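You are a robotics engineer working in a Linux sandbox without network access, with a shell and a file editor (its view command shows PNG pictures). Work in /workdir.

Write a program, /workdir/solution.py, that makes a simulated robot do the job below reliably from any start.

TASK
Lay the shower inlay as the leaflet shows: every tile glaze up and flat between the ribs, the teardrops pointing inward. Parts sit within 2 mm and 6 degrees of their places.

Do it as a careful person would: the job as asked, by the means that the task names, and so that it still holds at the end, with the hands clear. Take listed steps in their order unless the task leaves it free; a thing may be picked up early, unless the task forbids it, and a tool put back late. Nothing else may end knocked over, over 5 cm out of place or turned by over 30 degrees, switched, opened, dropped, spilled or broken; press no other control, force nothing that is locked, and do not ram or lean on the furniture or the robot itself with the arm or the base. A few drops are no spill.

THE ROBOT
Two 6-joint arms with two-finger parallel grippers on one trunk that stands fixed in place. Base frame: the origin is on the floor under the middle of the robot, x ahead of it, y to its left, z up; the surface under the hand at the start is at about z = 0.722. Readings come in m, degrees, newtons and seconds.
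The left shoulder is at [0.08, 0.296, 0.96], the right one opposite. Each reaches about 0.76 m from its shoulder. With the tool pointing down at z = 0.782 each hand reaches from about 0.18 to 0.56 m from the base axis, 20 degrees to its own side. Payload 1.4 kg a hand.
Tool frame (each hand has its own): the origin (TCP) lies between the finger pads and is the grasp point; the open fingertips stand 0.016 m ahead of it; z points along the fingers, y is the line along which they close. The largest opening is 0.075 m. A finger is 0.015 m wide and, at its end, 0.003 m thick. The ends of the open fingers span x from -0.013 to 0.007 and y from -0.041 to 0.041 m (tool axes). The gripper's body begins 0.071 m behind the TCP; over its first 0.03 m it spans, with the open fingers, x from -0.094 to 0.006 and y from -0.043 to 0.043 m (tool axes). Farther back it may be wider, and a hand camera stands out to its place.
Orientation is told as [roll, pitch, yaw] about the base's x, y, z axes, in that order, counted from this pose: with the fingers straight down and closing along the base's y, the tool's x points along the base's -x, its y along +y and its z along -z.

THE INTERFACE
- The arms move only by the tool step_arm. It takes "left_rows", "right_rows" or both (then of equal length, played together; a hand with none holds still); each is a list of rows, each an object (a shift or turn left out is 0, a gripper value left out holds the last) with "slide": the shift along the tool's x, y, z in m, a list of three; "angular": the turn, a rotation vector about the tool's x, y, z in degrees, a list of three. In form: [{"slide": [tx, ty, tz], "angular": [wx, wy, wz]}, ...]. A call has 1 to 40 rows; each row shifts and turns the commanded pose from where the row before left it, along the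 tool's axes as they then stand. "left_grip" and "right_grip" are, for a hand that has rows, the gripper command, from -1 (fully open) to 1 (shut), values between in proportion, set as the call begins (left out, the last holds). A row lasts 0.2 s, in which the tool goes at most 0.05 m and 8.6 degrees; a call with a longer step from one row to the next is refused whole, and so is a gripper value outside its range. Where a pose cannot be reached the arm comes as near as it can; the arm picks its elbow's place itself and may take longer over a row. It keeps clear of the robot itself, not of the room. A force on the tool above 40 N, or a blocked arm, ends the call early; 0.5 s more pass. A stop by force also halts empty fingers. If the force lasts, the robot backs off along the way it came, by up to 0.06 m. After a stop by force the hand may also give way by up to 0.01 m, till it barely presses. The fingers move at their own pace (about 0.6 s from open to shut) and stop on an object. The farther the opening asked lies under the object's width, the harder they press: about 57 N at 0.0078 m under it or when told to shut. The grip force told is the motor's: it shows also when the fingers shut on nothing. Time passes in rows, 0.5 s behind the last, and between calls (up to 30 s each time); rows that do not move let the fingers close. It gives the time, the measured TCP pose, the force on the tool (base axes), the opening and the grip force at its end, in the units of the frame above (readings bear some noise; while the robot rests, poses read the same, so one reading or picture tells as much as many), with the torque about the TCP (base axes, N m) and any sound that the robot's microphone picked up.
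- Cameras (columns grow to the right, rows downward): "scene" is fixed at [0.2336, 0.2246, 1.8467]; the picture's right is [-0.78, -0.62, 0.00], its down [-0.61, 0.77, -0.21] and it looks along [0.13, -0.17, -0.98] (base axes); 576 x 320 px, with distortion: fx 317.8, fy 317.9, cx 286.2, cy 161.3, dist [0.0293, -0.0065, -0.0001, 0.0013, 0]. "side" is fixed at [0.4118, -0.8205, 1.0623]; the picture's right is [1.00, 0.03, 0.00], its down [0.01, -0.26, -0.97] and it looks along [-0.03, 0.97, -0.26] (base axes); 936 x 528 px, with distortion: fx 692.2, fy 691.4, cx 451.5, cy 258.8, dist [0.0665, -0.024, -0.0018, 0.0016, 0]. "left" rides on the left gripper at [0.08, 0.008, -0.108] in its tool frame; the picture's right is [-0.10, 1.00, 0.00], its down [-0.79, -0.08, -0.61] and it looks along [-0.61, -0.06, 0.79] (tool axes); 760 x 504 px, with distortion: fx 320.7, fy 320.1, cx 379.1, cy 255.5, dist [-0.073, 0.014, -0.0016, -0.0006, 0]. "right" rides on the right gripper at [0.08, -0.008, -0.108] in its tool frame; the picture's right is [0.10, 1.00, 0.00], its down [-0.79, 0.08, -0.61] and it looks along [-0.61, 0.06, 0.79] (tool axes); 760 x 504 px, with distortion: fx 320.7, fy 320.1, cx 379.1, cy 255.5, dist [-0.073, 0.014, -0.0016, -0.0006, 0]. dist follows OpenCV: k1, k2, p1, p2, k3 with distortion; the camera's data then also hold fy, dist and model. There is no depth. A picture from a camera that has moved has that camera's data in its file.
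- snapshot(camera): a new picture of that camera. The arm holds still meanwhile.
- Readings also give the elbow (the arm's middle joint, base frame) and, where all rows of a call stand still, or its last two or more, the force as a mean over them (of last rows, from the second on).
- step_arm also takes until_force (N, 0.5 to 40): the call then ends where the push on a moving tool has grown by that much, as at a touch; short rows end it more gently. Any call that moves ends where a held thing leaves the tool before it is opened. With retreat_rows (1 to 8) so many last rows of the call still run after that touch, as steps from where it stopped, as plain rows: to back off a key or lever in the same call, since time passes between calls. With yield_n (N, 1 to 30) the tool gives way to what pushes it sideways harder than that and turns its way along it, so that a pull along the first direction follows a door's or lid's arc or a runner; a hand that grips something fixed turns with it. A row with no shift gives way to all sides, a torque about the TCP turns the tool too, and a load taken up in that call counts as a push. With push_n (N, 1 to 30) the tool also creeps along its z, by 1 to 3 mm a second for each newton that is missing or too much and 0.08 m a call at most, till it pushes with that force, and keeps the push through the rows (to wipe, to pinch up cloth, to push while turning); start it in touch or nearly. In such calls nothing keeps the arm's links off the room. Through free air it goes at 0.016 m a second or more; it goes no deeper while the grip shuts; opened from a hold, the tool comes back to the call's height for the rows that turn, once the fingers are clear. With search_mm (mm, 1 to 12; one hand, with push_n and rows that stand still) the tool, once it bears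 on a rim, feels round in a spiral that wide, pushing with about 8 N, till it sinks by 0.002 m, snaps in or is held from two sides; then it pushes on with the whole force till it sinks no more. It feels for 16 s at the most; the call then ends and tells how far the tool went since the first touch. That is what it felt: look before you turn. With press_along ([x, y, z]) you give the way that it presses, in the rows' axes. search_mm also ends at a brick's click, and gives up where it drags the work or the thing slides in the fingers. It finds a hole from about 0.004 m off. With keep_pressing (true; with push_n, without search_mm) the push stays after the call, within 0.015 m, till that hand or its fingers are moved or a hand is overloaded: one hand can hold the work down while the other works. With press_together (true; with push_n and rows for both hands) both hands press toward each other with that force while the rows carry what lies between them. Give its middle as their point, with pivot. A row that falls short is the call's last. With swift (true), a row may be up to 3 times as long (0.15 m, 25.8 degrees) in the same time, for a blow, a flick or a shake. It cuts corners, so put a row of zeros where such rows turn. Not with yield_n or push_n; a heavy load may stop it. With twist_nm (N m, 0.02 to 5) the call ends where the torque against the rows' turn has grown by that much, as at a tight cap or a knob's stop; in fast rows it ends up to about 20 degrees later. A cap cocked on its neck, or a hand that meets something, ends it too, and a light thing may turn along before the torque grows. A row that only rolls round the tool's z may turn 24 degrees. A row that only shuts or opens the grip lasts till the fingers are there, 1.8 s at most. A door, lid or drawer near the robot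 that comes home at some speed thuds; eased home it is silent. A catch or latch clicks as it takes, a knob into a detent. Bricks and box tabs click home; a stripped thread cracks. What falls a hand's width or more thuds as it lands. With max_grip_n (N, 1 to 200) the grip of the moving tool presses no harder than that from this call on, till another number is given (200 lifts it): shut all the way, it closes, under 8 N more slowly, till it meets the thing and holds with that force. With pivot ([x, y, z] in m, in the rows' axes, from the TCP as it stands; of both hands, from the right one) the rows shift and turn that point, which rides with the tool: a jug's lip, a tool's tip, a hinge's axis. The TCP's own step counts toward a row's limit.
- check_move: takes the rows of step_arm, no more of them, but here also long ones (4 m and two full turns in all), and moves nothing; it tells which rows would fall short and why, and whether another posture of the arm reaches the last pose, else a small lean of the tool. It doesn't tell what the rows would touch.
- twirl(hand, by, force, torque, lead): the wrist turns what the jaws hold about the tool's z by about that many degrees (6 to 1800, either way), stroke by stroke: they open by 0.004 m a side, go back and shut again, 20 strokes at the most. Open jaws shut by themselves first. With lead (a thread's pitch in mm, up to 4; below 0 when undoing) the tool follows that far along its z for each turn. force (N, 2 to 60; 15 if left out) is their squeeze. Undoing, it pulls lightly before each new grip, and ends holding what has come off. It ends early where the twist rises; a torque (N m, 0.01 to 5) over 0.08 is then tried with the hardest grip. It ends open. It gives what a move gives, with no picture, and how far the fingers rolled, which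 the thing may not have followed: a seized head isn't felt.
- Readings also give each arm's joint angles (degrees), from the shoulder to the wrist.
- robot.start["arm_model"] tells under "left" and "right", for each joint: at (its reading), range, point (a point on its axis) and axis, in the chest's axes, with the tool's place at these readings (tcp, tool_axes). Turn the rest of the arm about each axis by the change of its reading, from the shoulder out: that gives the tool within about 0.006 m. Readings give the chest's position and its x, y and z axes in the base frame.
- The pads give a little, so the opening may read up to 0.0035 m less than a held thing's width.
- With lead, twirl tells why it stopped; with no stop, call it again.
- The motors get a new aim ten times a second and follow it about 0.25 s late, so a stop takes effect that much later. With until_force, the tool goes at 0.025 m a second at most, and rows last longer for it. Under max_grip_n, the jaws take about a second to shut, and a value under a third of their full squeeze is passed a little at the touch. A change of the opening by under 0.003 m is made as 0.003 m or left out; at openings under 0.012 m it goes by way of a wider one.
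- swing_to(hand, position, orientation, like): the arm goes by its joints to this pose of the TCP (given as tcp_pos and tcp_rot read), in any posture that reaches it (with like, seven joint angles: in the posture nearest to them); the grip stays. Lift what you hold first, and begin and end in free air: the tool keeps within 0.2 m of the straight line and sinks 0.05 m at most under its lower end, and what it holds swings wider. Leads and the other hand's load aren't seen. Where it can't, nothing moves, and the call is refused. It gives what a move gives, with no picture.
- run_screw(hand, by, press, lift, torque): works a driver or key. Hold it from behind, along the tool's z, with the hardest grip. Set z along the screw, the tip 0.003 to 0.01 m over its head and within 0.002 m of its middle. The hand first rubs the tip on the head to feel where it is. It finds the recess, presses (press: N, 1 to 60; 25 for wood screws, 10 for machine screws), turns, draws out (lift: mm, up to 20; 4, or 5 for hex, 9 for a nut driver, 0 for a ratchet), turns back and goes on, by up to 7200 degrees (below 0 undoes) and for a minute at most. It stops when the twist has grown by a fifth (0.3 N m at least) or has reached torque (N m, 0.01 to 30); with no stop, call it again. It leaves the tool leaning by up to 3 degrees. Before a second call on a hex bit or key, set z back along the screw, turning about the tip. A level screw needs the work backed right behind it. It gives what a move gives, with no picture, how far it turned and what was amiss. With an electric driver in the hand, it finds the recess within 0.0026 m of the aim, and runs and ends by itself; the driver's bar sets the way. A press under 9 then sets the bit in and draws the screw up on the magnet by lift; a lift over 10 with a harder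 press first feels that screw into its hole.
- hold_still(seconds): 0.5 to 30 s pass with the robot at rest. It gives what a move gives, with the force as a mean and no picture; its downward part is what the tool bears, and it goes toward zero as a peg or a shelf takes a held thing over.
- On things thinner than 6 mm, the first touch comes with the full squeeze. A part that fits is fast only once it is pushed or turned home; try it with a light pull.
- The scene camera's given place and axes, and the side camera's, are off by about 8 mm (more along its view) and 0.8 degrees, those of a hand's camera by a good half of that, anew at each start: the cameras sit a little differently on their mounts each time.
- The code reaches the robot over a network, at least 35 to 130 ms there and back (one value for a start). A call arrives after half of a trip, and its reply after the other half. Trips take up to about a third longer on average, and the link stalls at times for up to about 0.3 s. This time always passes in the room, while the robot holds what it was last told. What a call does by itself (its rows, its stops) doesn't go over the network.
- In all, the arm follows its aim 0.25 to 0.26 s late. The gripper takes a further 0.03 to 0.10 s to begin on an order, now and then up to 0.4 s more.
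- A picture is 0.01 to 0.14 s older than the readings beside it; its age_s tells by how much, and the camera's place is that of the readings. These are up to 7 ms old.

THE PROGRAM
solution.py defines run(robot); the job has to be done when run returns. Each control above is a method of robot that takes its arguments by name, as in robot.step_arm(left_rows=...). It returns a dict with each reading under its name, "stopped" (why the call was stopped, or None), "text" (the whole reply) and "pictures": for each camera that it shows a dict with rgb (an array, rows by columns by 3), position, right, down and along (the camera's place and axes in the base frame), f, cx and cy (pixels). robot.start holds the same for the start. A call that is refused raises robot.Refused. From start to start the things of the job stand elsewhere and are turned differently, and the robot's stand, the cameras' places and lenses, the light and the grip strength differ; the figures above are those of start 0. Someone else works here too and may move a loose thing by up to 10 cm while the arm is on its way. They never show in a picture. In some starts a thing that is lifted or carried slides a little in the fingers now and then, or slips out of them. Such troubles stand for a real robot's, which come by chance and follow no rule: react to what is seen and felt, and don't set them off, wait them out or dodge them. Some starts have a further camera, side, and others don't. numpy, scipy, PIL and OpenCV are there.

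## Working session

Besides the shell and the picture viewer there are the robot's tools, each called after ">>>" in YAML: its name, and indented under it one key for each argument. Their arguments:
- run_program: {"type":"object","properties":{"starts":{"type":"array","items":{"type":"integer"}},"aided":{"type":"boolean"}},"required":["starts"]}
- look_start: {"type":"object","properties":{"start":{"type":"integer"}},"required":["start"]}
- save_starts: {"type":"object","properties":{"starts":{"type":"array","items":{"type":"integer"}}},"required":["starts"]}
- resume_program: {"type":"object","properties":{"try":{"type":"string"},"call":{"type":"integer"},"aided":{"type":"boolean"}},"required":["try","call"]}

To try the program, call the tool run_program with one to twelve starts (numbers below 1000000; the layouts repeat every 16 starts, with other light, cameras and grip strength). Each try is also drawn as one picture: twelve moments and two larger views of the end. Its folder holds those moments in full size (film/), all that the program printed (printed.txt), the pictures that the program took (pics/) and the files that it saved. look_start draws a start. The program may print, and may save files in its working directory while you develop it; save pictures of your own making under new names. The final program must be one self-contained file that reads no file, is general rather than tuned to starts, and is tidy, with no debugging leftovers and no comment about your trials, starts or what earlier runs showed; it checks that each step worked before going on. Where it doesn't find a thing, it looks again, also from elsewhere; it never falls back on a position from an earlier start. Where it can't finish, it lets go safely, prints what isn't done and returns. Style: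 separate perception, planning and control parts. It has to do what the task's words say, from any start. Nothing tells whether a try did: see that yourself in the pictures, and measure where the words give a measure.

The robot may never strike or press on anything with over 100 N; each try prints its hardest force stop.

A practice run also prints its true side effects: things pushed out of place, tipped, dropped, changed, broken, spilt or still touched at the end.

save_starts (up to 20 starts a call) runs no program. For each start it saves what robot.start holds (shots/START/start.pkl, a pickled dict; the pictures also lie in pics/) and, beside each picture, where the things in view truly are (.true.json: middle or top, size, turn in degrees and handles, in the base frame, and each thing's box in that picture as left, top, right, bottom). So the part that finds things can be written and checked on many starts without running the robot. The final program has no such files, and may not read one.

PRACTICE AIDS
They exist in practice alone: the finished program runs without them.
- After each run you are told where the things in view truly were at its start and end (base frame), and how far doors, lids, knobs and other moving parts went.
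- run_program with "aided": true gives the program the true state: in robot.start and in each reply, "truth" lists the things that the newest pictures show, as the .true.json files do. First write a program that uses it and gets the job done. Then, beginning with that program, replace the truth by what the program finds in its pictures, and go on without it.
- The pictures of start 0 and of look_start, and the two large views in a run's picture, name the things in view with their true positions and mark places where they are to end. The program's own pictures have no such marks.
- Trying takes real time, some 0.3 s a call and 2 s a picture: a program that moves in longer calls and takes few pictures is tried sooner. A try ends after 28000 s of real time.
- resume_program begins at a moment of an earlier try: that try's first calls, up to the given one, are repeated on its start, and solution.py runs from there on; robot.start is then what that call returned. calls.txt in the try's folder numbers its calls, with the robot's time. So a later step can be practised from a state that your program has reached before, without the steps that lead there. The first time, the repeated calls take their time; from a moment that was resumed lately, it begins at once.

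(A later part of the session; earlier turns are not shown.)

View /workdir/tmp/a.png

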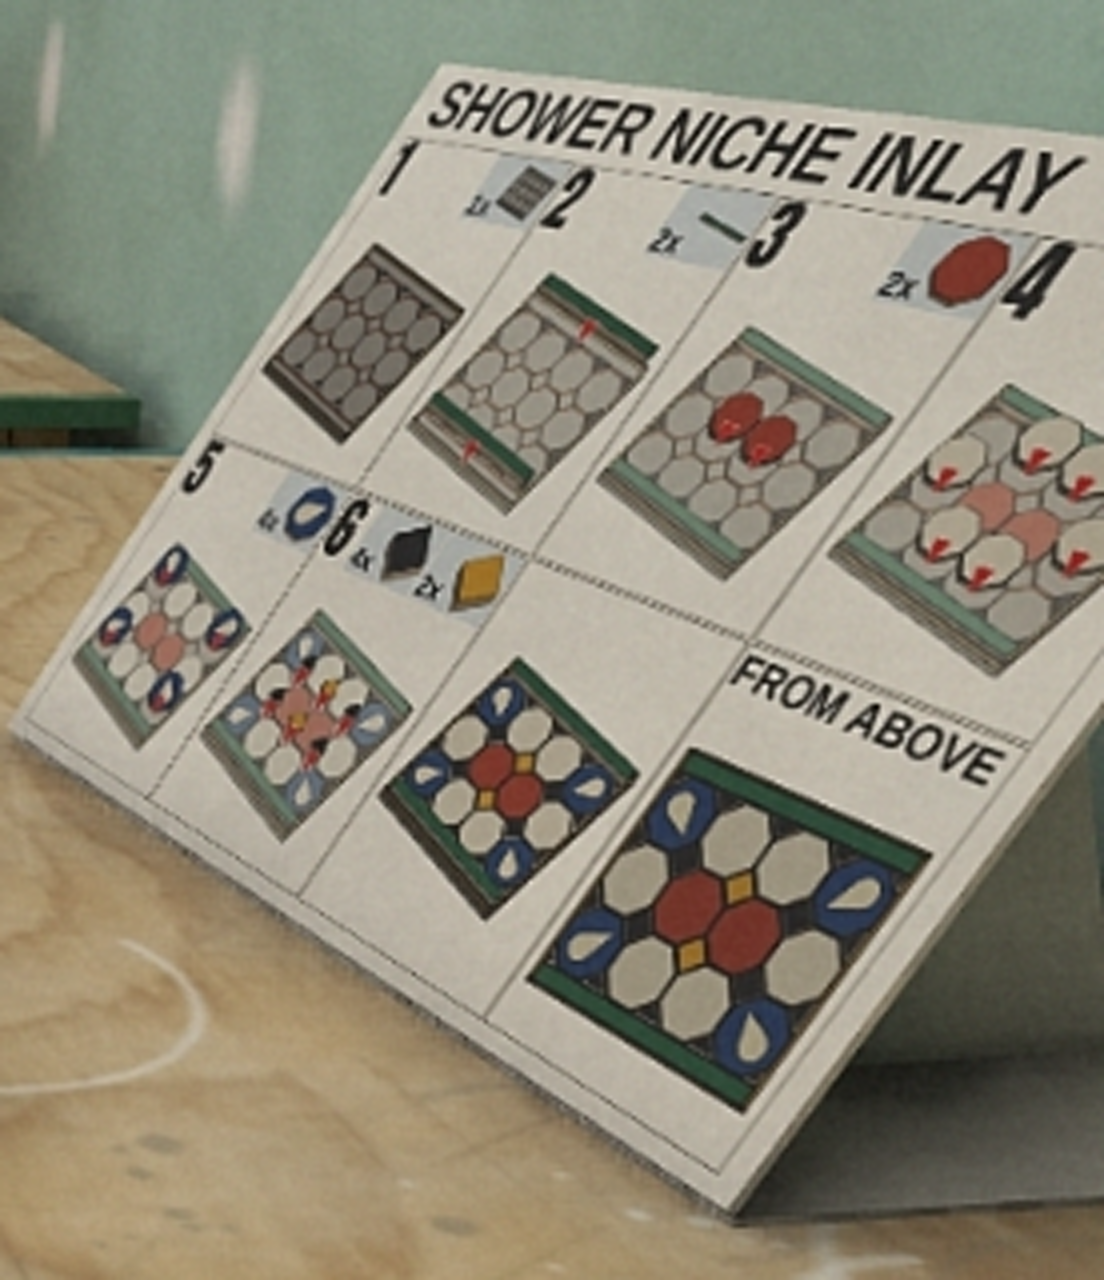

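View /workdir/tmp/b.png

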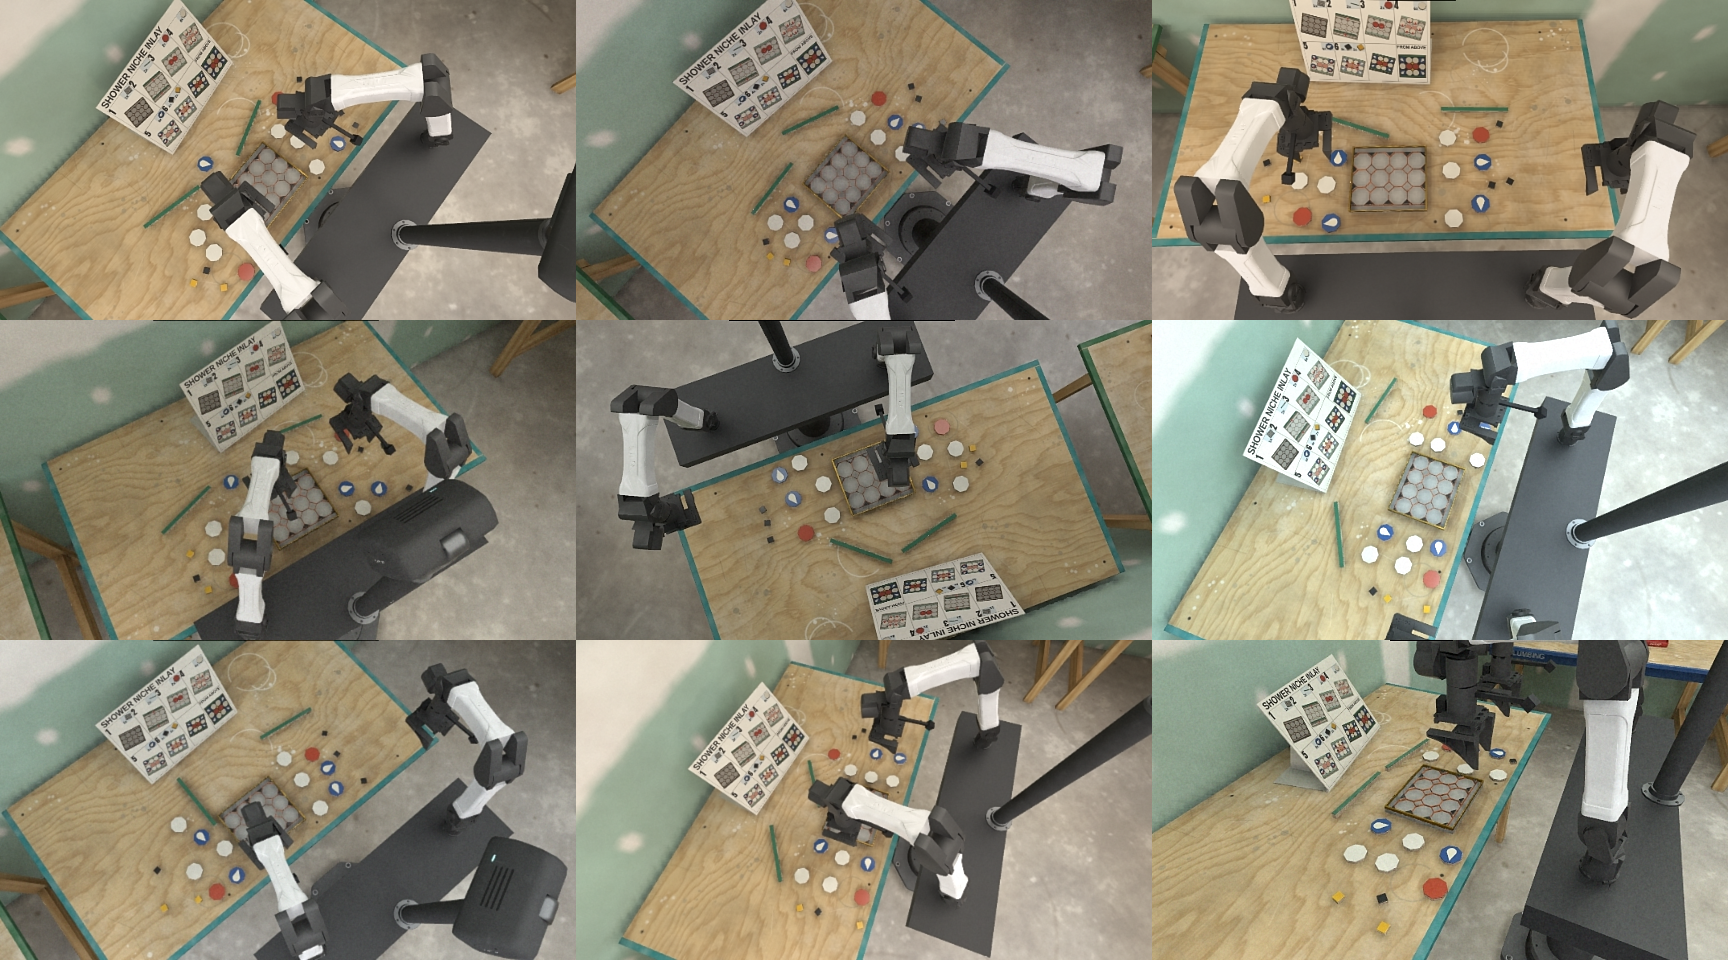

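View /workdir/tmp/c.png

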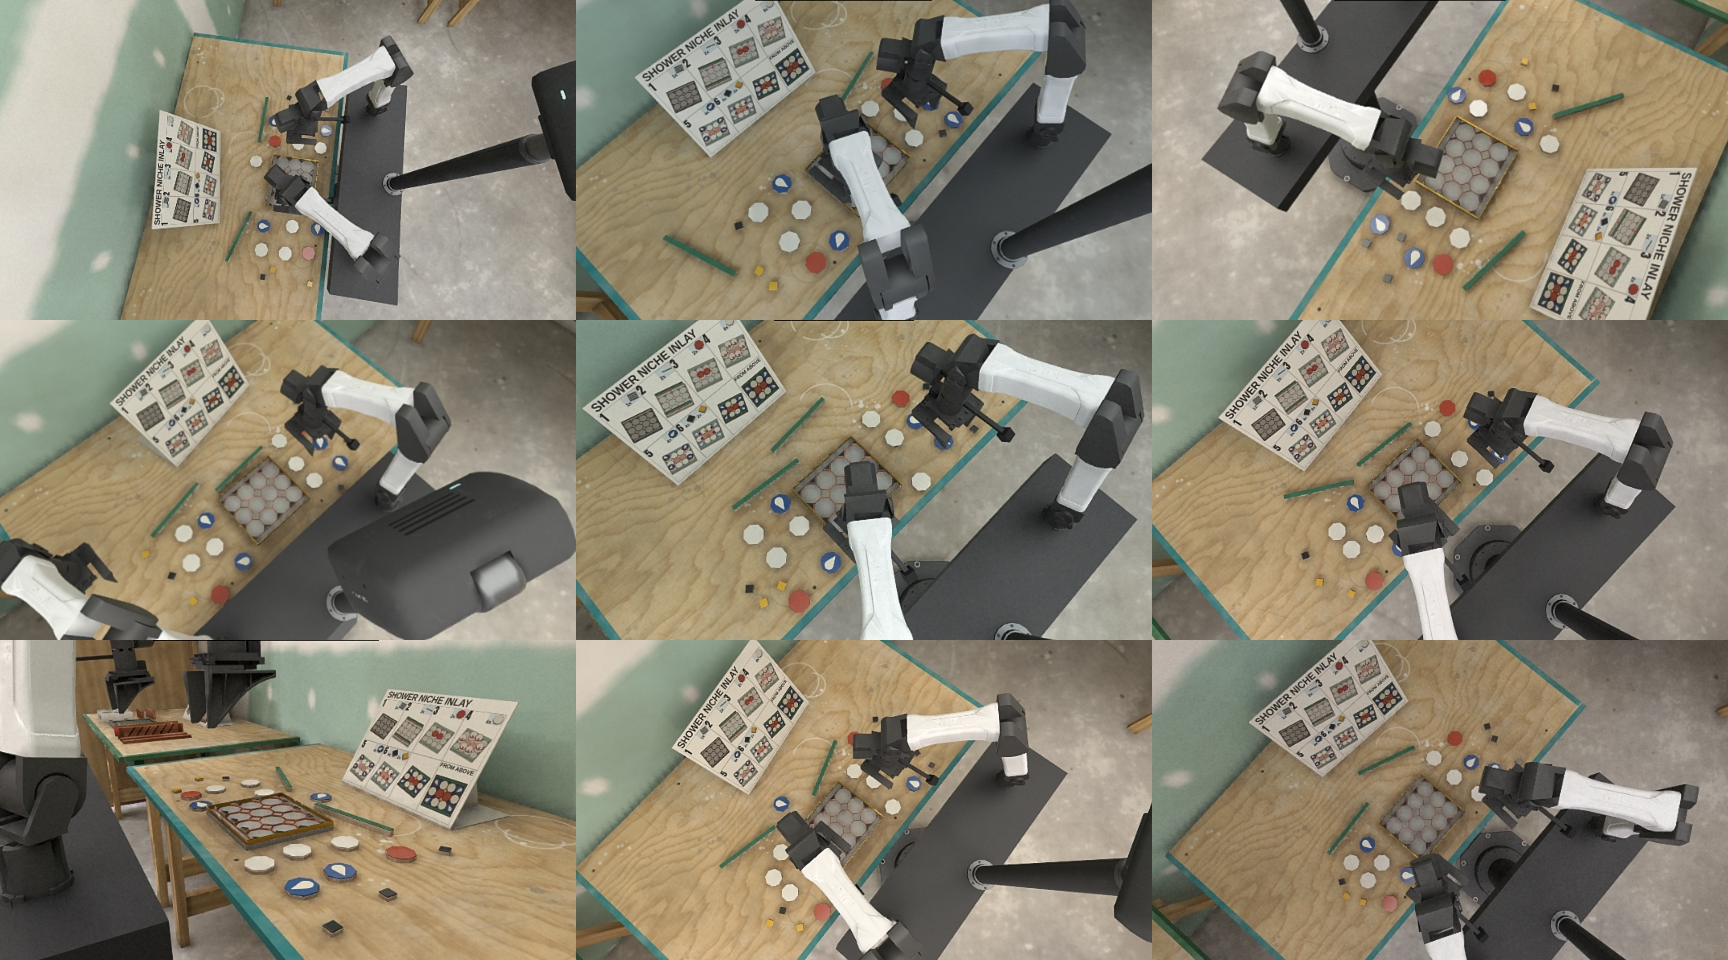

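```bash
cd /workdir; python3 -c "
import json,glob,pickle
for i in range(16):
    seen={}
    for f in glob.glob(f'shots/{i}/pics/*.true.json'):
        for t in json.load(open(f))['things']:
            seen[(t['name'],tuple(t['centre']))]=t
    d=pickle.load(open(f'shots/{i}/start.pkl','rb'))
    print(i,len(seen),list(d['pictures']),d['left_tcp_pos'],d['right_tcp_pos'], d['pictures']['left']['f'],d['pictures']['left']['rgb'].shape,d['pictures']['left']['dist'])
    if i<16:
        print('   ',' '.join(f'{k[0][:3]}({k[1][0]:.3f},{k[1][1]:.3f},{k[1][2]:.3f};{t[\"yaw\"]:.0f},{t[\"tilt\"]})' for k,t in sorted(seen.items())))
"
python3 -c "
import cv2,numpy as np
for j in range(4):
    ims=[np.hstack([cv2.resize(cv2.imread(f'/workdir/shots/{i}/pics/000_{c}.png'),(760,504)) for c in ('right','left')]) for i in range(j*3,j*3+3)]
    cv2.imwrite(f'/workdir/tmp/h{j}.png',np.vstack(ims))
"
```

```text
0 16 ['scene', 'right', 'left', 'side'] [0.3071, 0.2486, 0.9749] [0.3283, -0.0639, 0.9392] 320.7 (504, 760, 3) [-0.073   0.014  -0.0016 -0.0006  0.    ]
    bla(0.279,-0.239,0.727;-84,0) bla(0.349,-0.244,0.727;-110,0) bla(0.366,0.481,0.727;-65,0) red(0.261,0.401,0.727;-104,0) red(0.565,-0.144,0.727;-90,0) tea(0.288,-0.143,0.727;15,0) tea(0.299,0.321,0.727;90,0) tea(0.411,-0.144,0.727;-172,0) tea(0.612,0.214,0.727;-149,0) whi(0.295,-0.026,0.727;-79,0) whi(0.385,0.423,0.727;-92,0) whi(0.408,-0.059,0.727;-89,0) whi(0.461,0.421,0.727;-79,0) whi(0.486,-0.044,0.727;-91,0) whi(0.498,0.342,0.727;-88,0) yel(0.373,0.536,0.727;-71,0)
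1 16 ['scene', 'right', 'left', 'side'] [0.304, 0.1373, 0.9965] [0.298, -0.1501, 1.0157] 320.7 (504, 760, 3) [-0.073   0.014  -0.0016 -0.0006  0.    ]
    bla(0.366,-0.339,0.727;157,0) bla(0.488,-0.350,0.727;-67,0) bla(0.568,0.395,0.727;-124,0) red(0.390,0.340,0.727;-101,0) red(0.597,-0.256,0.727;-101,0) tea(0.405,0.226,0.727;-140,0) tea(0.414,-0.259,0.727;109,0) tea(0.496,-0.229,0.727;-95,0) tea(0.586,0.239,0.727;-176,0) whi(0.402,-0.158,0.727;-93,0) whi(0.501,0.331,0.727;-73,0) whi(0.505,0.253,0.727;-93,0) whi(0.508,-0.146,0.727;-93,0) whi(0.587,0.323,0.727;-110,0) whi(0.609,-0.152,0.727;-60,0) yel(0.524,0.421,0.727;-96,0)
2 16 ['scene', 'right', 'left', 'side'] [0.3958, 0.2586, 0.9398] [0.2792, -0.434, 1.0062] 320.7 (504, 760, 3) [-0.073   0.014  -0.0016 -0.0006  0.    ]
    bla(0.374,-0.230,0.727;-109,0) bla(0.384,-0.287,0.727;-120,0) bla(0.459,0.479,0.727;-64,0) red(0.285,0.348,0.727;-177,0) red(0.545,-0.206,0.727;-84,0) tea(0.265,0.261,0.727;100,0) tea(0.315,-0.192,0.727;-179,0) tea(0.449,-0.206,0.727;-89,0) tea(0.472,0.255,0.727;1,0) whi(0.272,-0.108,0.727;-88,0) whi(0.384,0.284,0.727;-100,0) whi(0.398,0.371,0.727;-89,0) whi(0.424,-0.105,0.727;-99,0) whi(0.529,0.390,0.727;-92,0) whi(0.536,-0.096,0.727;18,0) yel(0.470,0.383,0.727;-17,0)
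3 16 ['scene', 'right', 'left', 'side'] [0.328, 0.066, 0.9392] [0.3529, -0.2426, 0.962] 320.7 (504, 760, 3) [-0.073   0.014  -0.0016 -0.0006  0.    ]
    bla(0.209,-0.397,0.727;-64,0) bla(0.302,0.383,0.727;-99,0) bla(0.420,-0.337,0.727;-51,0) red(0.232,0.270,0.727;-109,0) red(0.507,-0.312,0.727;-129,0) tea(0.237,0.179,0.727;112,0) tea(0.260,-0.304,0.727;-47,0) tea(0.318,-0.206,0.727;-103,0) tea(0.546,0.132,0.727;152,0) whi(0.230,-0.215,0.727;-94,0) whi(0.332,0.296,0.727;-79,0) whi(0.404,0.165,0.727;-77,0) whi(0.424,0.262,0.727;-102,0) whi(0.448,-0.223,0.727;-66,0) whi(0.521,-0.102,0.727;-60,0) yel(0.385,0.367,0.727;-54,0)
4 16 ['scene', 'right', 'left', 'side'] [0.3439, 0.1926, 0.9394] [0.2889, -0.4203, 0.9829] 320.7 (504, 760, 3) [-0.073   0.014  -0.0016 -0.0006  0.    ]
    bla(0.374,-0.261,0.727;-76,0) bla(0.423,-0.260,0.727;-108,0) bla(0.483,0.507,0.727;22,0) red(0.320,0.428,0.727;150,0) red(0.502,-0.148,0.727;-88,0) tea(0.281,-0.165,0.727;-178,0) tea(0.298,0.318,0.727;57,0) tea(0.377,-0.149,0.727;19,0) tea(0.495,0.317,0.727;-161,0) whi(0.265,-0.086,0.727;-100,0) whi(0.365,-0.033,0.727;-83,0) whi(0.383,0.340,0.727;-80,0) whi(0.409,0.445,0.727;-89,0) whi(0.477,-0.042,0.727;-103,0) whi(0.531,0.418,0.727;-96,0) yel(0.473,0.451,0.727;-108,0)
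5 16 ['scene', 'right', 'left', 'side'] [0.2776, 0.4344, 0.9652] [0.2914, -0.1622, 1.012] 320.7 (504, 760, 3) [-0.073   0.014  -0.0016 -0.0006  0.    ]
    bla(0.411,-0.394,0.727;-99,0) bla(0.440,-0.347,0.727;-62,0) bla(0.495,0.370,0.727;-27,0) red(0.331,0.272,0.727;-78,0) red(0.552,-0.310,0.727;-111,0) tea(0.331,-0.307,0.727;-155,0) tea(0.343,0.170,0.727;107,0) tea(0.438,-0.275,0.727;-76,0) tea(0.532,0.183,0.727;169,0) whi(0.317,-0.178,0.727;-87,0) whi(0.425,0.185,0.727;-101,0) whi(0.434,0.263,0.727;-83,0) whi(0.474,-0.187,0.727;-68,0) whi(0.552,0.268,0.727;-95,0) whi(0.559,-0.183,0.727;-100,0) yel(0.443,0.374,0.727;150,0)
6 16 ['scene', 'right', 'left', 'side'] [0.336, 0.2067, 0.9394] [0.2925, -0.4129, 0.9758] 320.7 (504, 760, 3) [-0.073   0.014  -0.0016 -0.0006  0.    ]
    bla(0.371,-0.232,0.727;-120,0) bla(0.512,-0.226,0.727;-79,0) bla(0.585,0.531,0.727;-81,0) red(0.396,0.417,0.727;-79,0) red(0.569,-0.155,0.727;-100,0) tea(0.397,0.332,0.727;-53,0) tea(0.413,-0.135,0.727;167,0) tea(0.491,-0.165,0.727;-96,0) tea(0.581,0.345,0.727;-172,0) whi(0.395,-0.043,0.727;-100,0) whi(0.498,0.307,0.727;-94,0) whi(0.501,0.435,0.727;-98,0) whi(0.518,-0.062,0.727;-106,0) whi(0.621,-0.064,0.727;-86,0) whi(0.669,0.380,0.727;-80,0) yel(0.416,0.481,0.727;-89,0)
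7 16 ['scene', 'right', 'left', 'side'] [0.388, 0.2229, 0.9393] [0.3692, -0.1394, 0.9396] 320.7 (504, 760, 3) [-0.073   0.014  -0.0016 -0.0006  0.    ]
    bla(0.399,-0.289,0.727;-102,0) bla(0.455,0.487,0.727;-115,0) bla(0.551,-0.302,0.727;-83,0) red(0.324,0.392,0.727;-78,0) red(0.636,-0.138,0.727;-126,0) tea(0.341,0.274,0.727;105,0) tea(0.350,-0.211,0.727;-162,0) tea(0.458,-0.199,0.727;-93,0) tea(0.535,0.267,0.727;-116,0) whi(0.350,-0.092,0.727;-66,0) whi(0.441,0.282,0.727;-82,0) whi(0.443,-0.081,0.727;-79,0) whi(0.449,0.388,0.727;45,0) whi(0.538,-0.085,0.727;134,0) whi(0.560,0.392,0.727;30,0) yel(0.522,0.496,0.727;-57,0)
8 16 ['scene', 'right', 'left', 'side'] [0.3315, 0.2157, 0.9952] [0.3684, -0.1425, 0.9393] 320.7 (504, 760, 3) [-0.073   0.014  -0.0016 -0.0006  0.    ]
    bla(0.350,-0.190,0.727;-56,0) bla(0.452,0.459,0.727;-131,0) bla(0.531,-0.270,0.727;170,0) red(0.359,0.386,0.727;-100,0) red(0.580,-0.184,0.727;-80,0) tea(0.367,0.280,0.727;102,0) tea(0.412,-0.213,0.727;6,0) tea(0.500,-0.194,0.727;-96,0) tea(0.578,0.268,0.727;-152,0) whi(0.369,-0.090,0.727;-81,0) whi(0.472,0.281,0.727;-98,0) whi(0.475,-0.076,0.727;-86,0) whi(0.496,0.368,0.727;-78,0) whi(0.582,0.377,0.727;-121,0) whi(0.613,-0.099,0.727;-92,0) yel(0.540,0.497,0.727;-104,0)
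9 16 ['scene', 'right', 'left', 'side'] [0.3148, 0.1137, 0.9395] [0.3086, -0.127, 0.9776] 320.7 (504, 760, 3) [-0.073   0.014  -0.0016 -0.0006  0.    ]
    bla(0.234,-0.337,0.727;-77,0) bla(0.362,-0.274,0.727;-50,0) bla(0.418,0.445,0.727;-89,0) red(0.242,0.324,0.727;-107,0) red(0.457,-0.144,0.727;-102,0) tea(0.215,0.222,0.727;98,0) tea(0.227,-0.229,0.727;-180,0) tea(0.448,0.242,0.727;-175,0) tea(0.474,-0.243,0.727;-92,0) whi(0.243,-0.141,0.727;-98,0) whi(0.325,0.226,0.727;-160,0) whi(0.339,0.340,0.727;-82,0) whi(0.348,-0.146,0.727;-98,0) whi(0.442,0.340,0.727;-103,0) whi(0.529,-0.036,0.727;-62,0) yel(0.381,0.410,0.727;-96,0)
10 16 ['scene', 'right', 'left', 'side'] [0.2995, 0.147, 0.9774] [0.3148, -0.111, 0.9396] 320.7 (504, 760, 3) [-0.073   0.014  -0.0016 -0.0006  0.    ]
    bla(0.276,-0.206,0.727;-129,0) bla(0.377,-0.341,0.727;-84,0) bla(0.530,0.394,0.727;-118,0) red(0.300,0.325,0.727;-101,0) red(0.504,-0.227,0.727;-105,0) tea(0.279,-0.264,0.727;177,0) tea(0.293,0.241,0.727;119,0) tea(0.368,-0.263,0.727;160,0) tea(0.527,0.229,0.727;-169,0) whi(0.330,-0.135,0.727;-106,0) whi(0.393,0.333,0.727;114,0) whi(0.410,-0.179,0.727;96,0) whi(0.430,0.248,0.727;-98,0) whi(0.495,-0.123,0.727;-85,0) whi(0.517,0.332,0.727;-92,0) yel(0.399,0.440,0.727;-79,0)
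11 16 ['scene', 'right', 'left', 'side'] [0.285, 0.4251, 0.9747] [0.34, -0.2019, 0.9391] 320.7 (504, 760, 3) [-0.073   0.014  -0.0016 -0.0006  0.    ]
    bla(0.375,-0.392,0.727;-88,0) bla(0.447,-0.329,0.727;-81,0) bla(0.605,0.298,0.727;106,0) red(0.410,0.219,0.727;-97,0) red(0.582,-0.330,0.727;-90,0) tea(0.359,0.120,0.727;87,0) tea(0.377,-0.330,0.727;156,0) tea(0.507,-0.356,0.727;-82,0) tea(0.583,0.136,0.727;167,0) whi(0.416,-0.228,0.727;162,0) whi(0.438,0.115,0.727;-99,0) whi(0.499,-0.231,0.727;-74,0) whi(0.510,0.223,0.727;-85,0) whi(0.586,-0.246,0.727;-134,0) whi(0.672,0.125,0.727;-126,0) yel(0.573,0.206,0.727;128,0)
12 16 ['scene', 'right', 'left', 'side'] [0.385, 0.4277, 0.9391] [0.2993, -0.2573, 0.9393] 320.7 (504, 760, 3) [-0.073   0.014  -0.0016 -0.0006  0.    ]
    bla(0.200,-0.281,0.727;-136,0) bla(0.310,-0.428,0.727;-74,0) bla(0.358,0.313,0.727;36,0) red(0.212,0.239,0.727;-96,0) red(0.459,-0.330,0.727;-88,0) tea(0.240,0.123,0.727;55,0) tea(0.266,-0.347,0.727;-174,0) tea(0.369,-0.350,0.727;142,0) tea(0.423,0.126,0.727;-166,0) whi(0.281,-0.233,0.727;-83,0) whi(0.337,0.159,0.727;-88,0) whi(0.348,0.244,0.727;-83,0) whi(0.369,-0.230,0.727;17,0) whi(0.439,0.205,0.727;-98,0) whi(0.475,-0.248,0.727;-80,0) yel(0.468,0.333,0.727;-114,0)
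13 16 ['scene', 'right', 'left', 'side'] [0.323, 0.0829, 0.9397] [0.3643, -0.2381, 0.96] 320.7 (504, 760, 3) [-0.073   0.014  -0.0016 -0.0006  0.    ]
    bla(0.365,-0.409,0.727;-175,0) bla(0.470,-0.380,0.727;-96,0) bla(0.480,0.364,0.727;-133,0) red(0.366,0.292,0.727;-172,0) red(0.590,-0.326,0.727;-88,0) tea(0.380,0.166,0.727;-79,0) tea(0.403,-0.315,0.727;-166,0) tea(0.506,-0.305,0.727;-151,0) tea(0.597,0.156,0.727;171,0) whi(0.364,-0.175,0.727;-87,0) whi(0.492,0.261,0.727;-92,0) whi(0.513,-0.218,0.727;-71,0) whi(0.513,0.160,0.727;-85,0) whi(0.583,0.265,0.727;-132,0) whi(0.604,-0.211,0.727;-85,0) yel(0.427,0.299,0.727;-64,0)
14 16 ['scene', 'right', 'left', 'side'] [0.3123, 0.1174, 1.0017] [0.3522, -0.1791, 0.9394] 320.7 (504, 760, 3) [-0.073   0.014  -0.0016 -0.0006  0.    ]
    bla(0.437,-0.272,0.727;-121,0) bla(0.485,-0.348,0.727;-121,0) bla(0.579,0.438,0.727;-113,0) red(0.370,0.336,0.727;-107,0) red(0.610,-0.223,0.727;94,0) tea(0.373,-0.230,0.727;175,0) tea(0.385,0.208,0.727;161,0) tea(0.507,-0.258,0.727;-121,0) tea(0.590,0.215,0.727;168,0) whi(0.357,-0.141,0.727;-95,0) whi(0.458,-0.127,0.727;-19,0) whi(0.473,0.237,0.727;-114,0) whi(0.491,0.322,0.727;-90,0) whi(0.564,0.317,0.727;-86,0) whi(0.593,-0.136,0.727;-73,0) yel(0.486,0.459,0.727;130,0)
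15 16 ['scene', 'right', 'left', 'side'] [0.2701, 0.453, 0.9588] [0.2973, -0.1521, 1.0041] 320.7 (504, 760, 3) [-0.073   0.014  -0.0016 -0.0006  0.    ]
    bla(0.395,-0.370,0.727;-83,0) bla(0.521,-0.342,0.727;-87,0) bla(0.545,0.407,0.727;-23,0) red(0.403,0.301,0.727;-92,0) red(0.640,-0.246,0.727;-169,0) tea(0.399,0.208,0.727;98,0) tea(0.413,-0.258,0.727;180,0) tea(0.498,-0.246,0.727;-103,0) tea(0.696,0.110,0.727;-144,0) whi(0.388,-0.151,0.727;17,0) whi(0.475,-0.138,0.727;-72,0) whi(0.479,0.320,0.727;-174,0) whi(0.578,-0.155,0.727;-91,0) whi(0.583,0.217,0.727;-122,0) whi(0.589,0.323,0.727;-97,0) yel(0.381,0.364,0.727;104,0)
```

View /workdir/tmp/h0.png

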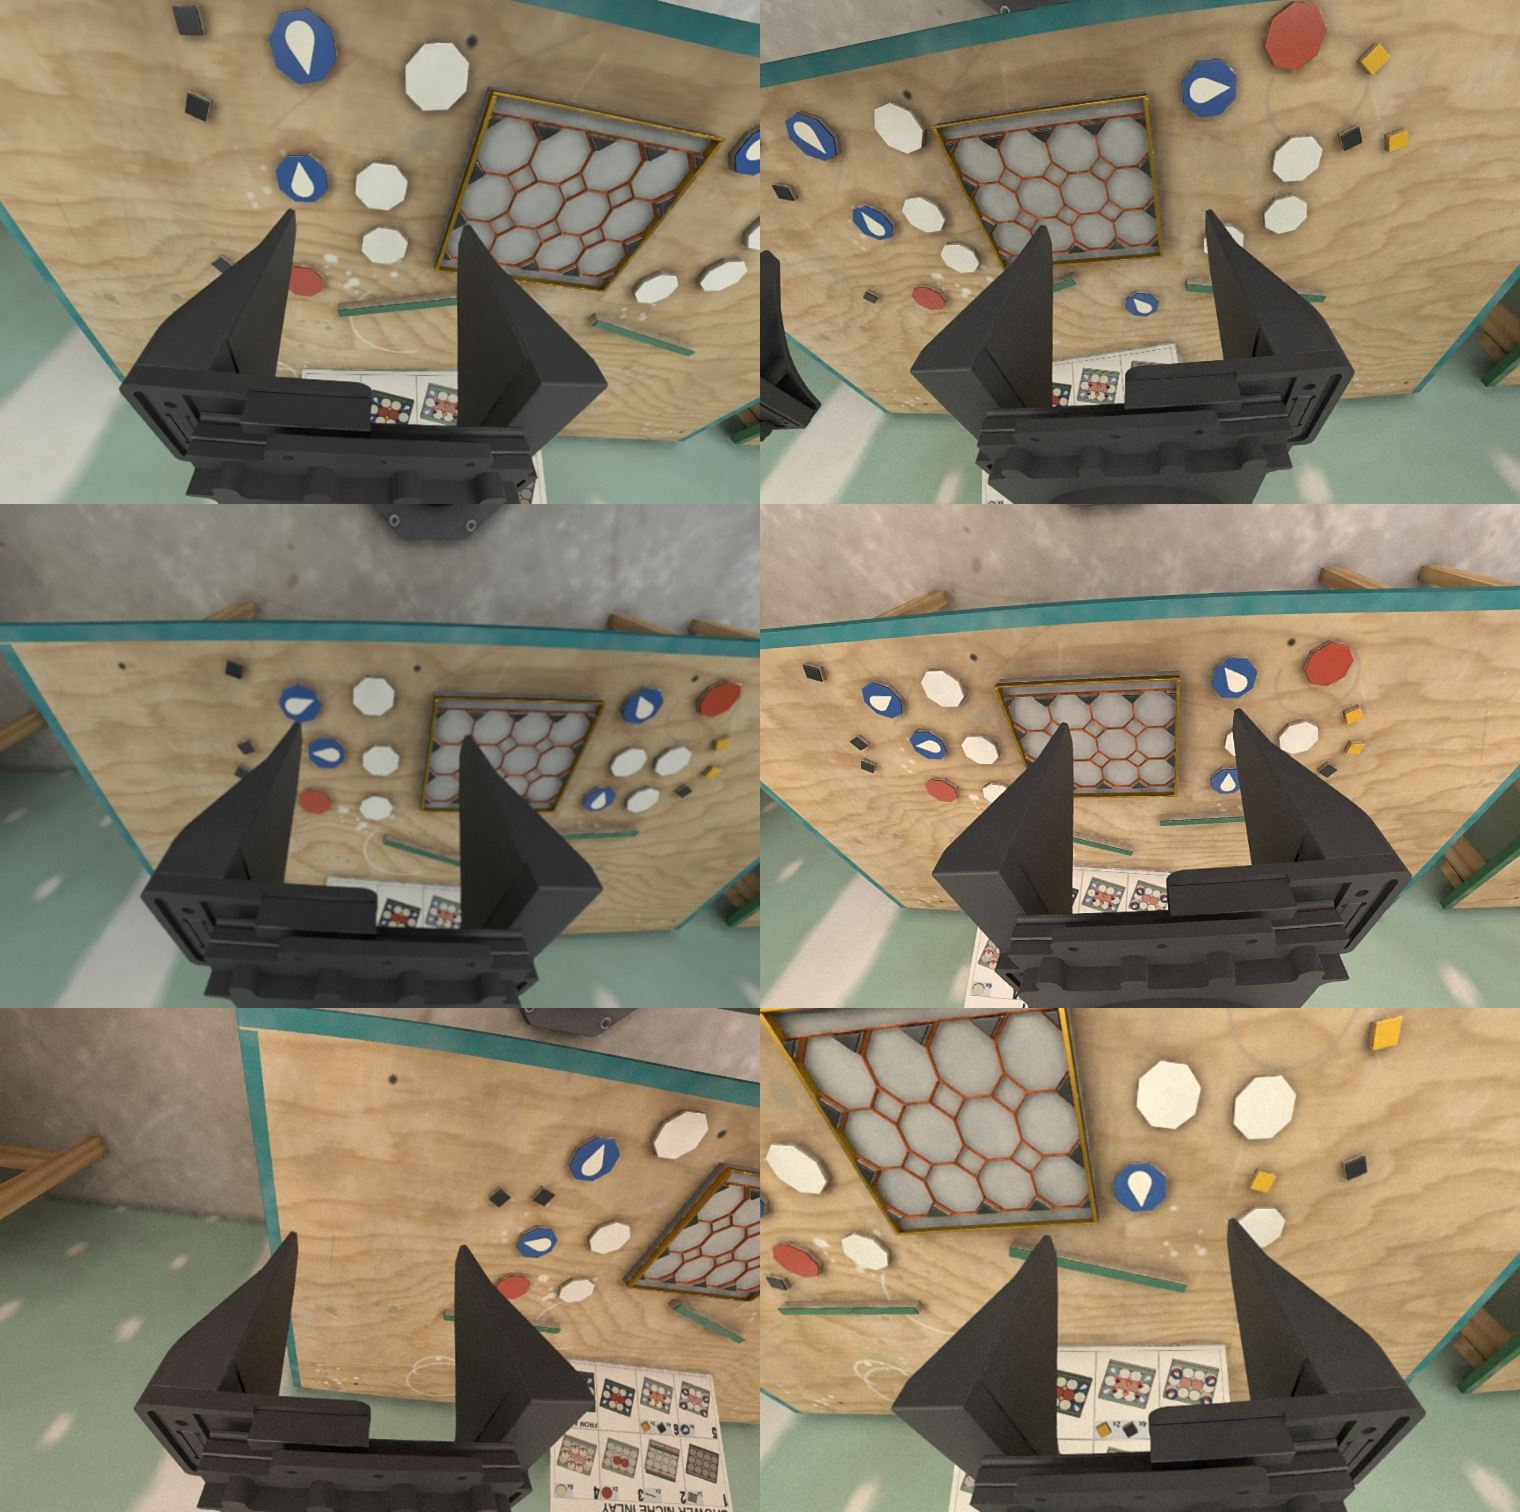

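```bash
cd /workdir; cat > base.py <<'EOF'
import numpy as np, pickle, time
from scipy.spatial.transform import Rotation as Rot
R0=np.diag([-1.,1,-1])
def rpy2R(r): return Rot.from_euler('xyz',r,degrees=True).as_matrix()@R0
def R2rpy(R): return Rot.from_matrix(R@R0.T).as_euler('xyz',degrees=True)
class Arm:
    def __init__(s,robot,side):
        s.robot=robot; s.side=side; s.r=robot.start
        s.p,s.R=s.meas()
    def meas(s):
        return np.array(s.r[s.side+'_tcp_pos']),rpy2R(s.r[s.side+'_tcp_rot'])
    def rows(s,p,R,step=0.03,ang=8,n=None):
        d=np.asarray(p)-s.p; w=Rot.from_matrix(s.R.T@R).as_rotvec()
        if n is None: n=int(max(1,np.ceil(np.linalg.norm(d)/step),np.ceil(np.degrees(np.linalg.norm(w))/ang)))
        out=[];Rc=s.R
        for i in range(n):
            out.append({'slide':list(map(float,Rc.T@d/n)),'angular':list(map(float,np.degrees(w)/n))})
            Rc=Rc@Rot.from_rotvec(w/n).as_matrix()
        return out
    def go(s,p,rpy=None,grip=None,R=None,step=0.03,n=None,**kw):
        if R is None: R=s.R if rpy is None else rpy2R(rpy)
        rows=s.rows(p,R,step,n=n)
        a={s.side+'_rows':rows}
        if grip is not None: a[s.side+'_grip']=grip
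        s.r=s.robot.step_arm(**a,**kw)
        s.p=np.array(p,float); s.R=R
        return s.r
    def rep(s,tag=''):
        p,R=s.meas()
        print(tag,'t',s.r['t'],'cmd',np.round(s.p,4),np.round(R2rpy(s.R),1),'err mm',np.round((p-s.p)*1e3,1),'rot',np.round(Rot.from_matrix(R@s.R.T).as_rotvec(degrees=True),2),'F',s.r[s.side+'_force'],'w',s.r[s.side+'_gripper_width'],'stop',s.r['stopped'],'q',s.r[s.side+'_joint angles'])
EOF
cat base.py > solution.py; cat >> solution.py <<'EOF'
def run(robot):
    log=[]
    L=Arm(robot,'left'); Rr=Arm(robot,'right')
    def snap(a,tag):
        t=time.time()
        r=robot.snapshot(camera=a.side)
        log.append((tag,r)); print('snap',tag,r['t'],time.time()-t,list(r['pictures']))
    t=time.time()
    r=Rr.go([0.3,-0.35,0.95],[0,0,0]); Rr.rep(); print(time.time()-t); print(r['text']); print(r.keys(), list(r['pictures'])); print(r.get('truth'))
    for i,(p,o) in enumerate([([0.40,0.16,0.86],[0,0,0]),([0.40,0.16,0.80],[0,0,0]),([0.40,0.16,0.77],[0,0,0]),([0.33,0.11,0.77],[0,0,0]),([0.33,0.2,0.77],[0,0,0]),([0.45,0.2,0.77],[0,0,0]),([0.40,0.16,0.77],[0,0,45]),([0.40,0.16,0.77],[0,0,-45]),([0.40,0.16,0.77],[0,0,-90]),([0.45,0.16,0.85],[0,30,0]),([0.45,0.16,0.80],[0,30,0]),([0.5,0.16,0.90],[0,-25,0]),([0.58,0.16,0.90],[0,-25,0])]):
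        L.go(p,o); L.rep(i); snap(L,i)
    L.go([0.4,0.16,0.80],[0,0,0]); L.rep()
    for ax in range(3):
        for sg in (1,-1):
            for k in range(8):
                d=np.zeros(3); d[ax]=sg*0.001
                L.go(L.p+d); L.rep(f'ax{ax}')
    L.go(L.p,grip=1,n=4); snap(L,'shut')
    L.go(L.p,grip=0,n=4); snap(L,'half');L.rep()
    pickle.dump(log,open('log.pkl','wb'))
EOF
```

```text
(no output)
```

>>> run_program:
  starts: [0]
  aided: true

```text
start 0: the program crashed; ended at 4 s after 3 calls; force stops 0; side effects: none; picture: runs/003_start0/film.png
truly, at the start (base frame, m): teardrop tile middle [0.288, -0.143, 0.727], turned 15.0 degrees; white octagon tile middle [0.486, -0.044, 0.727], turned -91.0 degrees; white octagon tile middle [0.385, 0.423, 0.727], turned -92.0 degrees; teardrop tile middle [0.299, 0.321, 0.727], turned 90.0 degrees; white octagon tile middle [0.295, -0.026, 0.727], turned -79.0 degrees; red octagon tile middle [0.565, -0.144, 0.727], turned -90.0 degrees; red octagon tile middle [0.261, 0.401, 0.727], turned -104.0 degrees; white octagon tile middle [0.408, -0.059, 0.727], turned -89.0 degrees; teardrop tile middle [0.612, 0.214, 0.727], turned -149.0 degrees; white octagon tile middle [0.498, 0.342, 0.727], turned -88.0 degrees; white octagon tile middle [0.461, 0.421, 0.727], turned -79.0 degrees; teardrop tile middle [0.411, -0.144, 0.727], turned -172.0 degrees; black dot tile middle [0.349, -0.244, 0.727], turned -110.0 degrees; yellow dot tile middle [0.373, 0.536, 0.727], turned -71.0 degrees; black dot tile middle [0.279, -0.239, 0.727], turned -84.0 degrees; black dot tile middle [0.366, 0.481, 0.727], turned -65.0 degrees
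truly, at the end (base frame, m): teardrop tile middle [0.288, -0.143, 0.727], turned 15.0 degrees; white octagon tile middle [0.486, -0.044, 0.727], turned -91.0 degrees; white octagon tile middle [0.385, 0.423, 0.727], turned -92.0 degrees; teardrop tile middle [0.299, 0.321, 0.727], turned 90.0 degrees; white octagon tile middle [0.295, -0.026, 0.727], turned -79.0 degrees; red octagon tile middle [0.565, -0.144, 0.727], turned -90.0 degrees; red octagon tile middle [0.261, 0.401, 0.727], turned -104.0 degrees; white octagon tile middle [0.408, -0.059, 0.727], turned -89.0 degrees; teardrop tile middle [0.612, 0.214, 0.727], turned -149.0 degrees; white octagon tile middle [0.498, 0.342, 0.727], turned -88.0 degrees; white octagon tile middle [0.461, 0.421, 0.727], turned -79.0 degrees; teardrop tile middle [0.411, -0.144, 0.727], turned -172.0 degrees; black dot tile middle [0.349, -0.244, 0.727], turned -110.0 degrees; yellow dot tile middle [0.373, 0.536, 0.727], turned -71.0 degrees; black dot tile middle [0.279, -0.239, 0.727], turned -84.0 degrees; black dot tile middle [0.366, 0.481, 0.727], turned -65.0 degrees
732]}, {'name': 'white octagon tile', 'centre': [0.295, -0.026, 0.727], 'size': [0.054, 0.054, 0.01], 'yaw': -79.0, 'tilt': 0, 'foot_top_z': [0.722, 0.732]}, {'name': 'red octagon tile', 'centre': [0.565, -0.144, 0.727], 'size': [0.054, 0.054, 0.01], 'yaw': -90.0, 'tilt': 0, 'foot_top_z': [0.722, 0.732]}, {'name': 'red octagon tile', 'centre': [0.261, 0.401, 0.727], 'size': [0.054, 0.054, 0.01], 'yaw': -104.0, 'tilt': 0, 'foot_top_z': [0.722, 0.732]}, {'name': 'white octagon tile', 'centre': [0.408, -0.059, 0.727], 'size': [0.054, 0.054, 0.01], 'yaw': -89.0, 'tilt': 0, 'foot_top_z': [0.722, 0.732]}, {'name': 'teardrop tile', 'centre': [0.612, 0.214, 0.727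], 'size': [0.054, 0.054, 0.01], 'yaw': -149.0, 'tilt': 0, 'foot_top_z': [0.722, 0.732]}, {'name': 'white octagon tile', 'centre': [0.498, 0.342, 0.727], 'size': [0.054, 0.054, 0.01], 'yaw': -88.0, 'tilt': 0, 'foot_top_z': [0.722, 0.732]}, {'name': 'white octagon tile', 'centre': [0.461, 0.421, 0.727], 'size': [0.054, 0.054, 0.01], 'yaw': -79.0, 'tilt': 0, 'foot_top_z': [0.722, 0.732]}, {'name': 'teardrop tile', 'centre': [0.411, -0.144, 0.727], 'size': [0.054, 0.054, 0.01], 'yaw': -172.0, 'tilt': 0, 'foot_top_z': [0.722, 0.732]}, {'name': 'black dot tile', 'centre': [0.349, -0.244, 0.727], 'size': [0.021, 0.021, 0.01], 'yaw': -110.0, 'tilt': 0, 'foot_top_z': [0.722, 0.732]}, {'name': 'yellow dot tile', 'centre': [0.373, 0.536, 0.727], 'size': [0.021, 0.021, 0.01], 'yaw': -71.0, 'tilt': 0, 'foot_top_z': [0.722, 0.732]}, {'name': 'black dot tile', 'centre': [0.279, -0.239, 0.727], 'size': [0.021, 0.021, 0.01], 'yaw': -84.0, 'tilt': 0, 'foot_top_z': [0.722, 0.732]}, {'name': 'black dot tile', 'centre': [0.366, 0.481, 0.727], 'size': [0.021, 0.021, 0.01], 'yaw': -65.0, 'tilt': 0, 'foot_top_z': [0.722, 0.732]}]
0 t 4.3 cmd [0.4  0.16 0.86] [0. 0. 0.] err mm [-0.5  3.1  1.3] rot [ 0.   0.2 -0.2] F [-2.0, 0.8, 0.0] w 0.075 stop None q [19.7, 34.1, 0.0, 87.5, 58.6, 89.9, 19.4]
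Traceback (most recent call last):
  File "solution.py", line 41, in run
    L.go(p,o); L.rep(i); snap(L,i)
                         ~~~~^^^^^
  File "solution.py", line 37, in snap
    log.append((tag,r)); print('snap',tag,r['t'],time.time()-t,list(r['pictures']))
                                          ~^^^^^
KeyError: 't'
```

```bash
cd /workdir; ls -R runs/003_start0; cut -c1-400 runs/003_start0/printed.txt; cat runs/003_start0/calls.txt; sed -i "s/print('snap',tag,r\['t'\],/print('snap',tag,list(r),/; s/log.append((tag,r))/log.append((tag,r,a.r))/; s/; print(r.get('truth'))//" solution.py
```

```text
runs/003_start0:
calls.txt
film
film.png
pics
printed.txt
solution.py

runs/003_start0/film:
00_0s.png
01_0s.png
02_0s.png
03_0s.png
04_0s.png
05_0s.png
06_4s.png
07_4s.png
08_4s.png
09_4s.png
10_4s.png
11_4s.png

runs/003_start0/pics:
000_left.json
000_left.png
000_right.json
000_right.png
000_scene.json
000_scene.png
000_side.json
000_side.png
003_left.json
003_left.png
 t 2.6 cmd [ 0.3  -0.35  0.95] [0. 0. 0.] err mm [1.2 0.7 1.8] rot [-0.5  0.  -0.1] F [0.0, 0.5, 0.7] w 0.075 stop None q [-9.6, 4.1, 0.0, 106.8, 69.0, 90.5, -9.5]
1.3946564197540283
t: 2.6
left_tcp_pos: [0.3071, 0.2485, 0.9749]
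left_tcp_rot: [0.1, 0.1, -0.2]
left_force: [-0.6, 0.5, 0.0]
left_torque: [0.02, 0.0, -0.02]
left_gripper_width: 0.075
left_finger_force: 0.1
left_joint angles: [10.1, 5.2, 0.0, 100.3, 74.6, 90.1, 10.0]
left_elbow: [0.1031, 0.2921, 1.2232]
right_tcp_pos: [0.3012, -0.3493, 0.9518]
right_tcp_rot: [-0.5, 0.0, -0.1]
right_force: [0.0, 0.5, 0.7]
right_torque: [-0.03, 0.02, -0.02]
right_gripper_width: 0.075
right_finger_force: 0.0
right_joint angles: [-9.6, 4.1, 0.0, 106.8, 69.0, 90.5, -9.5]
right_elbow: [0.0981, -0.306, 1.2232]
right joints allow a turn about the tool's z of: [130.0, -110.0]
chest position: [-0.0002, -0.0, 0.96]
chest axes: [[1.0, 0.0, 0.0], [0.0, 1.0, 0.0], [0.0, 0.0, 1.0]]
dict_keys(['stopped', 'text', 't', 'left_tcp_pos', 'left_tcp_rot', 'left_force', 'left_torque', 'left_gripper_width', 'left_finger_force', 'left_joint angles', 'left_elbow', 'right_tcp_pos', 'right_tcp_rot', 'right_force', 'right_torque', 'right_gripper_width', 'right_finger_force', 'right_joint angles', 'right_elbow', "right joints allow a turn about the tool's z of", 'chest position', 'chest axe
[{'name': 'teardrop tile', 'centre': [0.288, -0.143, 0.727], 'size': [0.054, 0.054, 0.01], 'yaw': 15.0, 'tilt': 0, 'foot_top_z': [0.722, 0.732]}, {'name': 'white octagon tile', 'centre': [0.486, -0.044, 0.727], 'size': [0.054, 0.054, 0.01], 'yaw': -91.0, 'tilt': 0, 'foot_top_z': [0.722, 0.732]}, {'name': 'white octagon tile', 'centre': [0.385, 0.423, 0.727], 'size': [0.054, 0.054, 0.01], 'yaw': -9
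0 t 4.3 cmd [0.4  0.16 0.86] [0. 0. 0.] err mm [-0.5  3.1  1.3] rot [ 0.   0.2 -0.2] F [-2.0, 0.8, 0.0] w 0.075 stop None q [19.7, 34.1, 0.0, 87.5, 58.6, 89.9, 19.4]
Traceback (most recent call last):
  File "solution.py", line 41, in run
    L.go(p,o); L.rep(i); snap(L,i)
                         ~~~~^^^^^
  File "solution.py", line 37, in snap
    log.append((tag,r)); print('snap',tag,r['t'],time.time()-t,list(r['pictures']))
                                          ~^^^^^
KeyError: 't'
1 2.6 s step_arm
2 4.3 s step_arm
3 4.4 s snapshot
```

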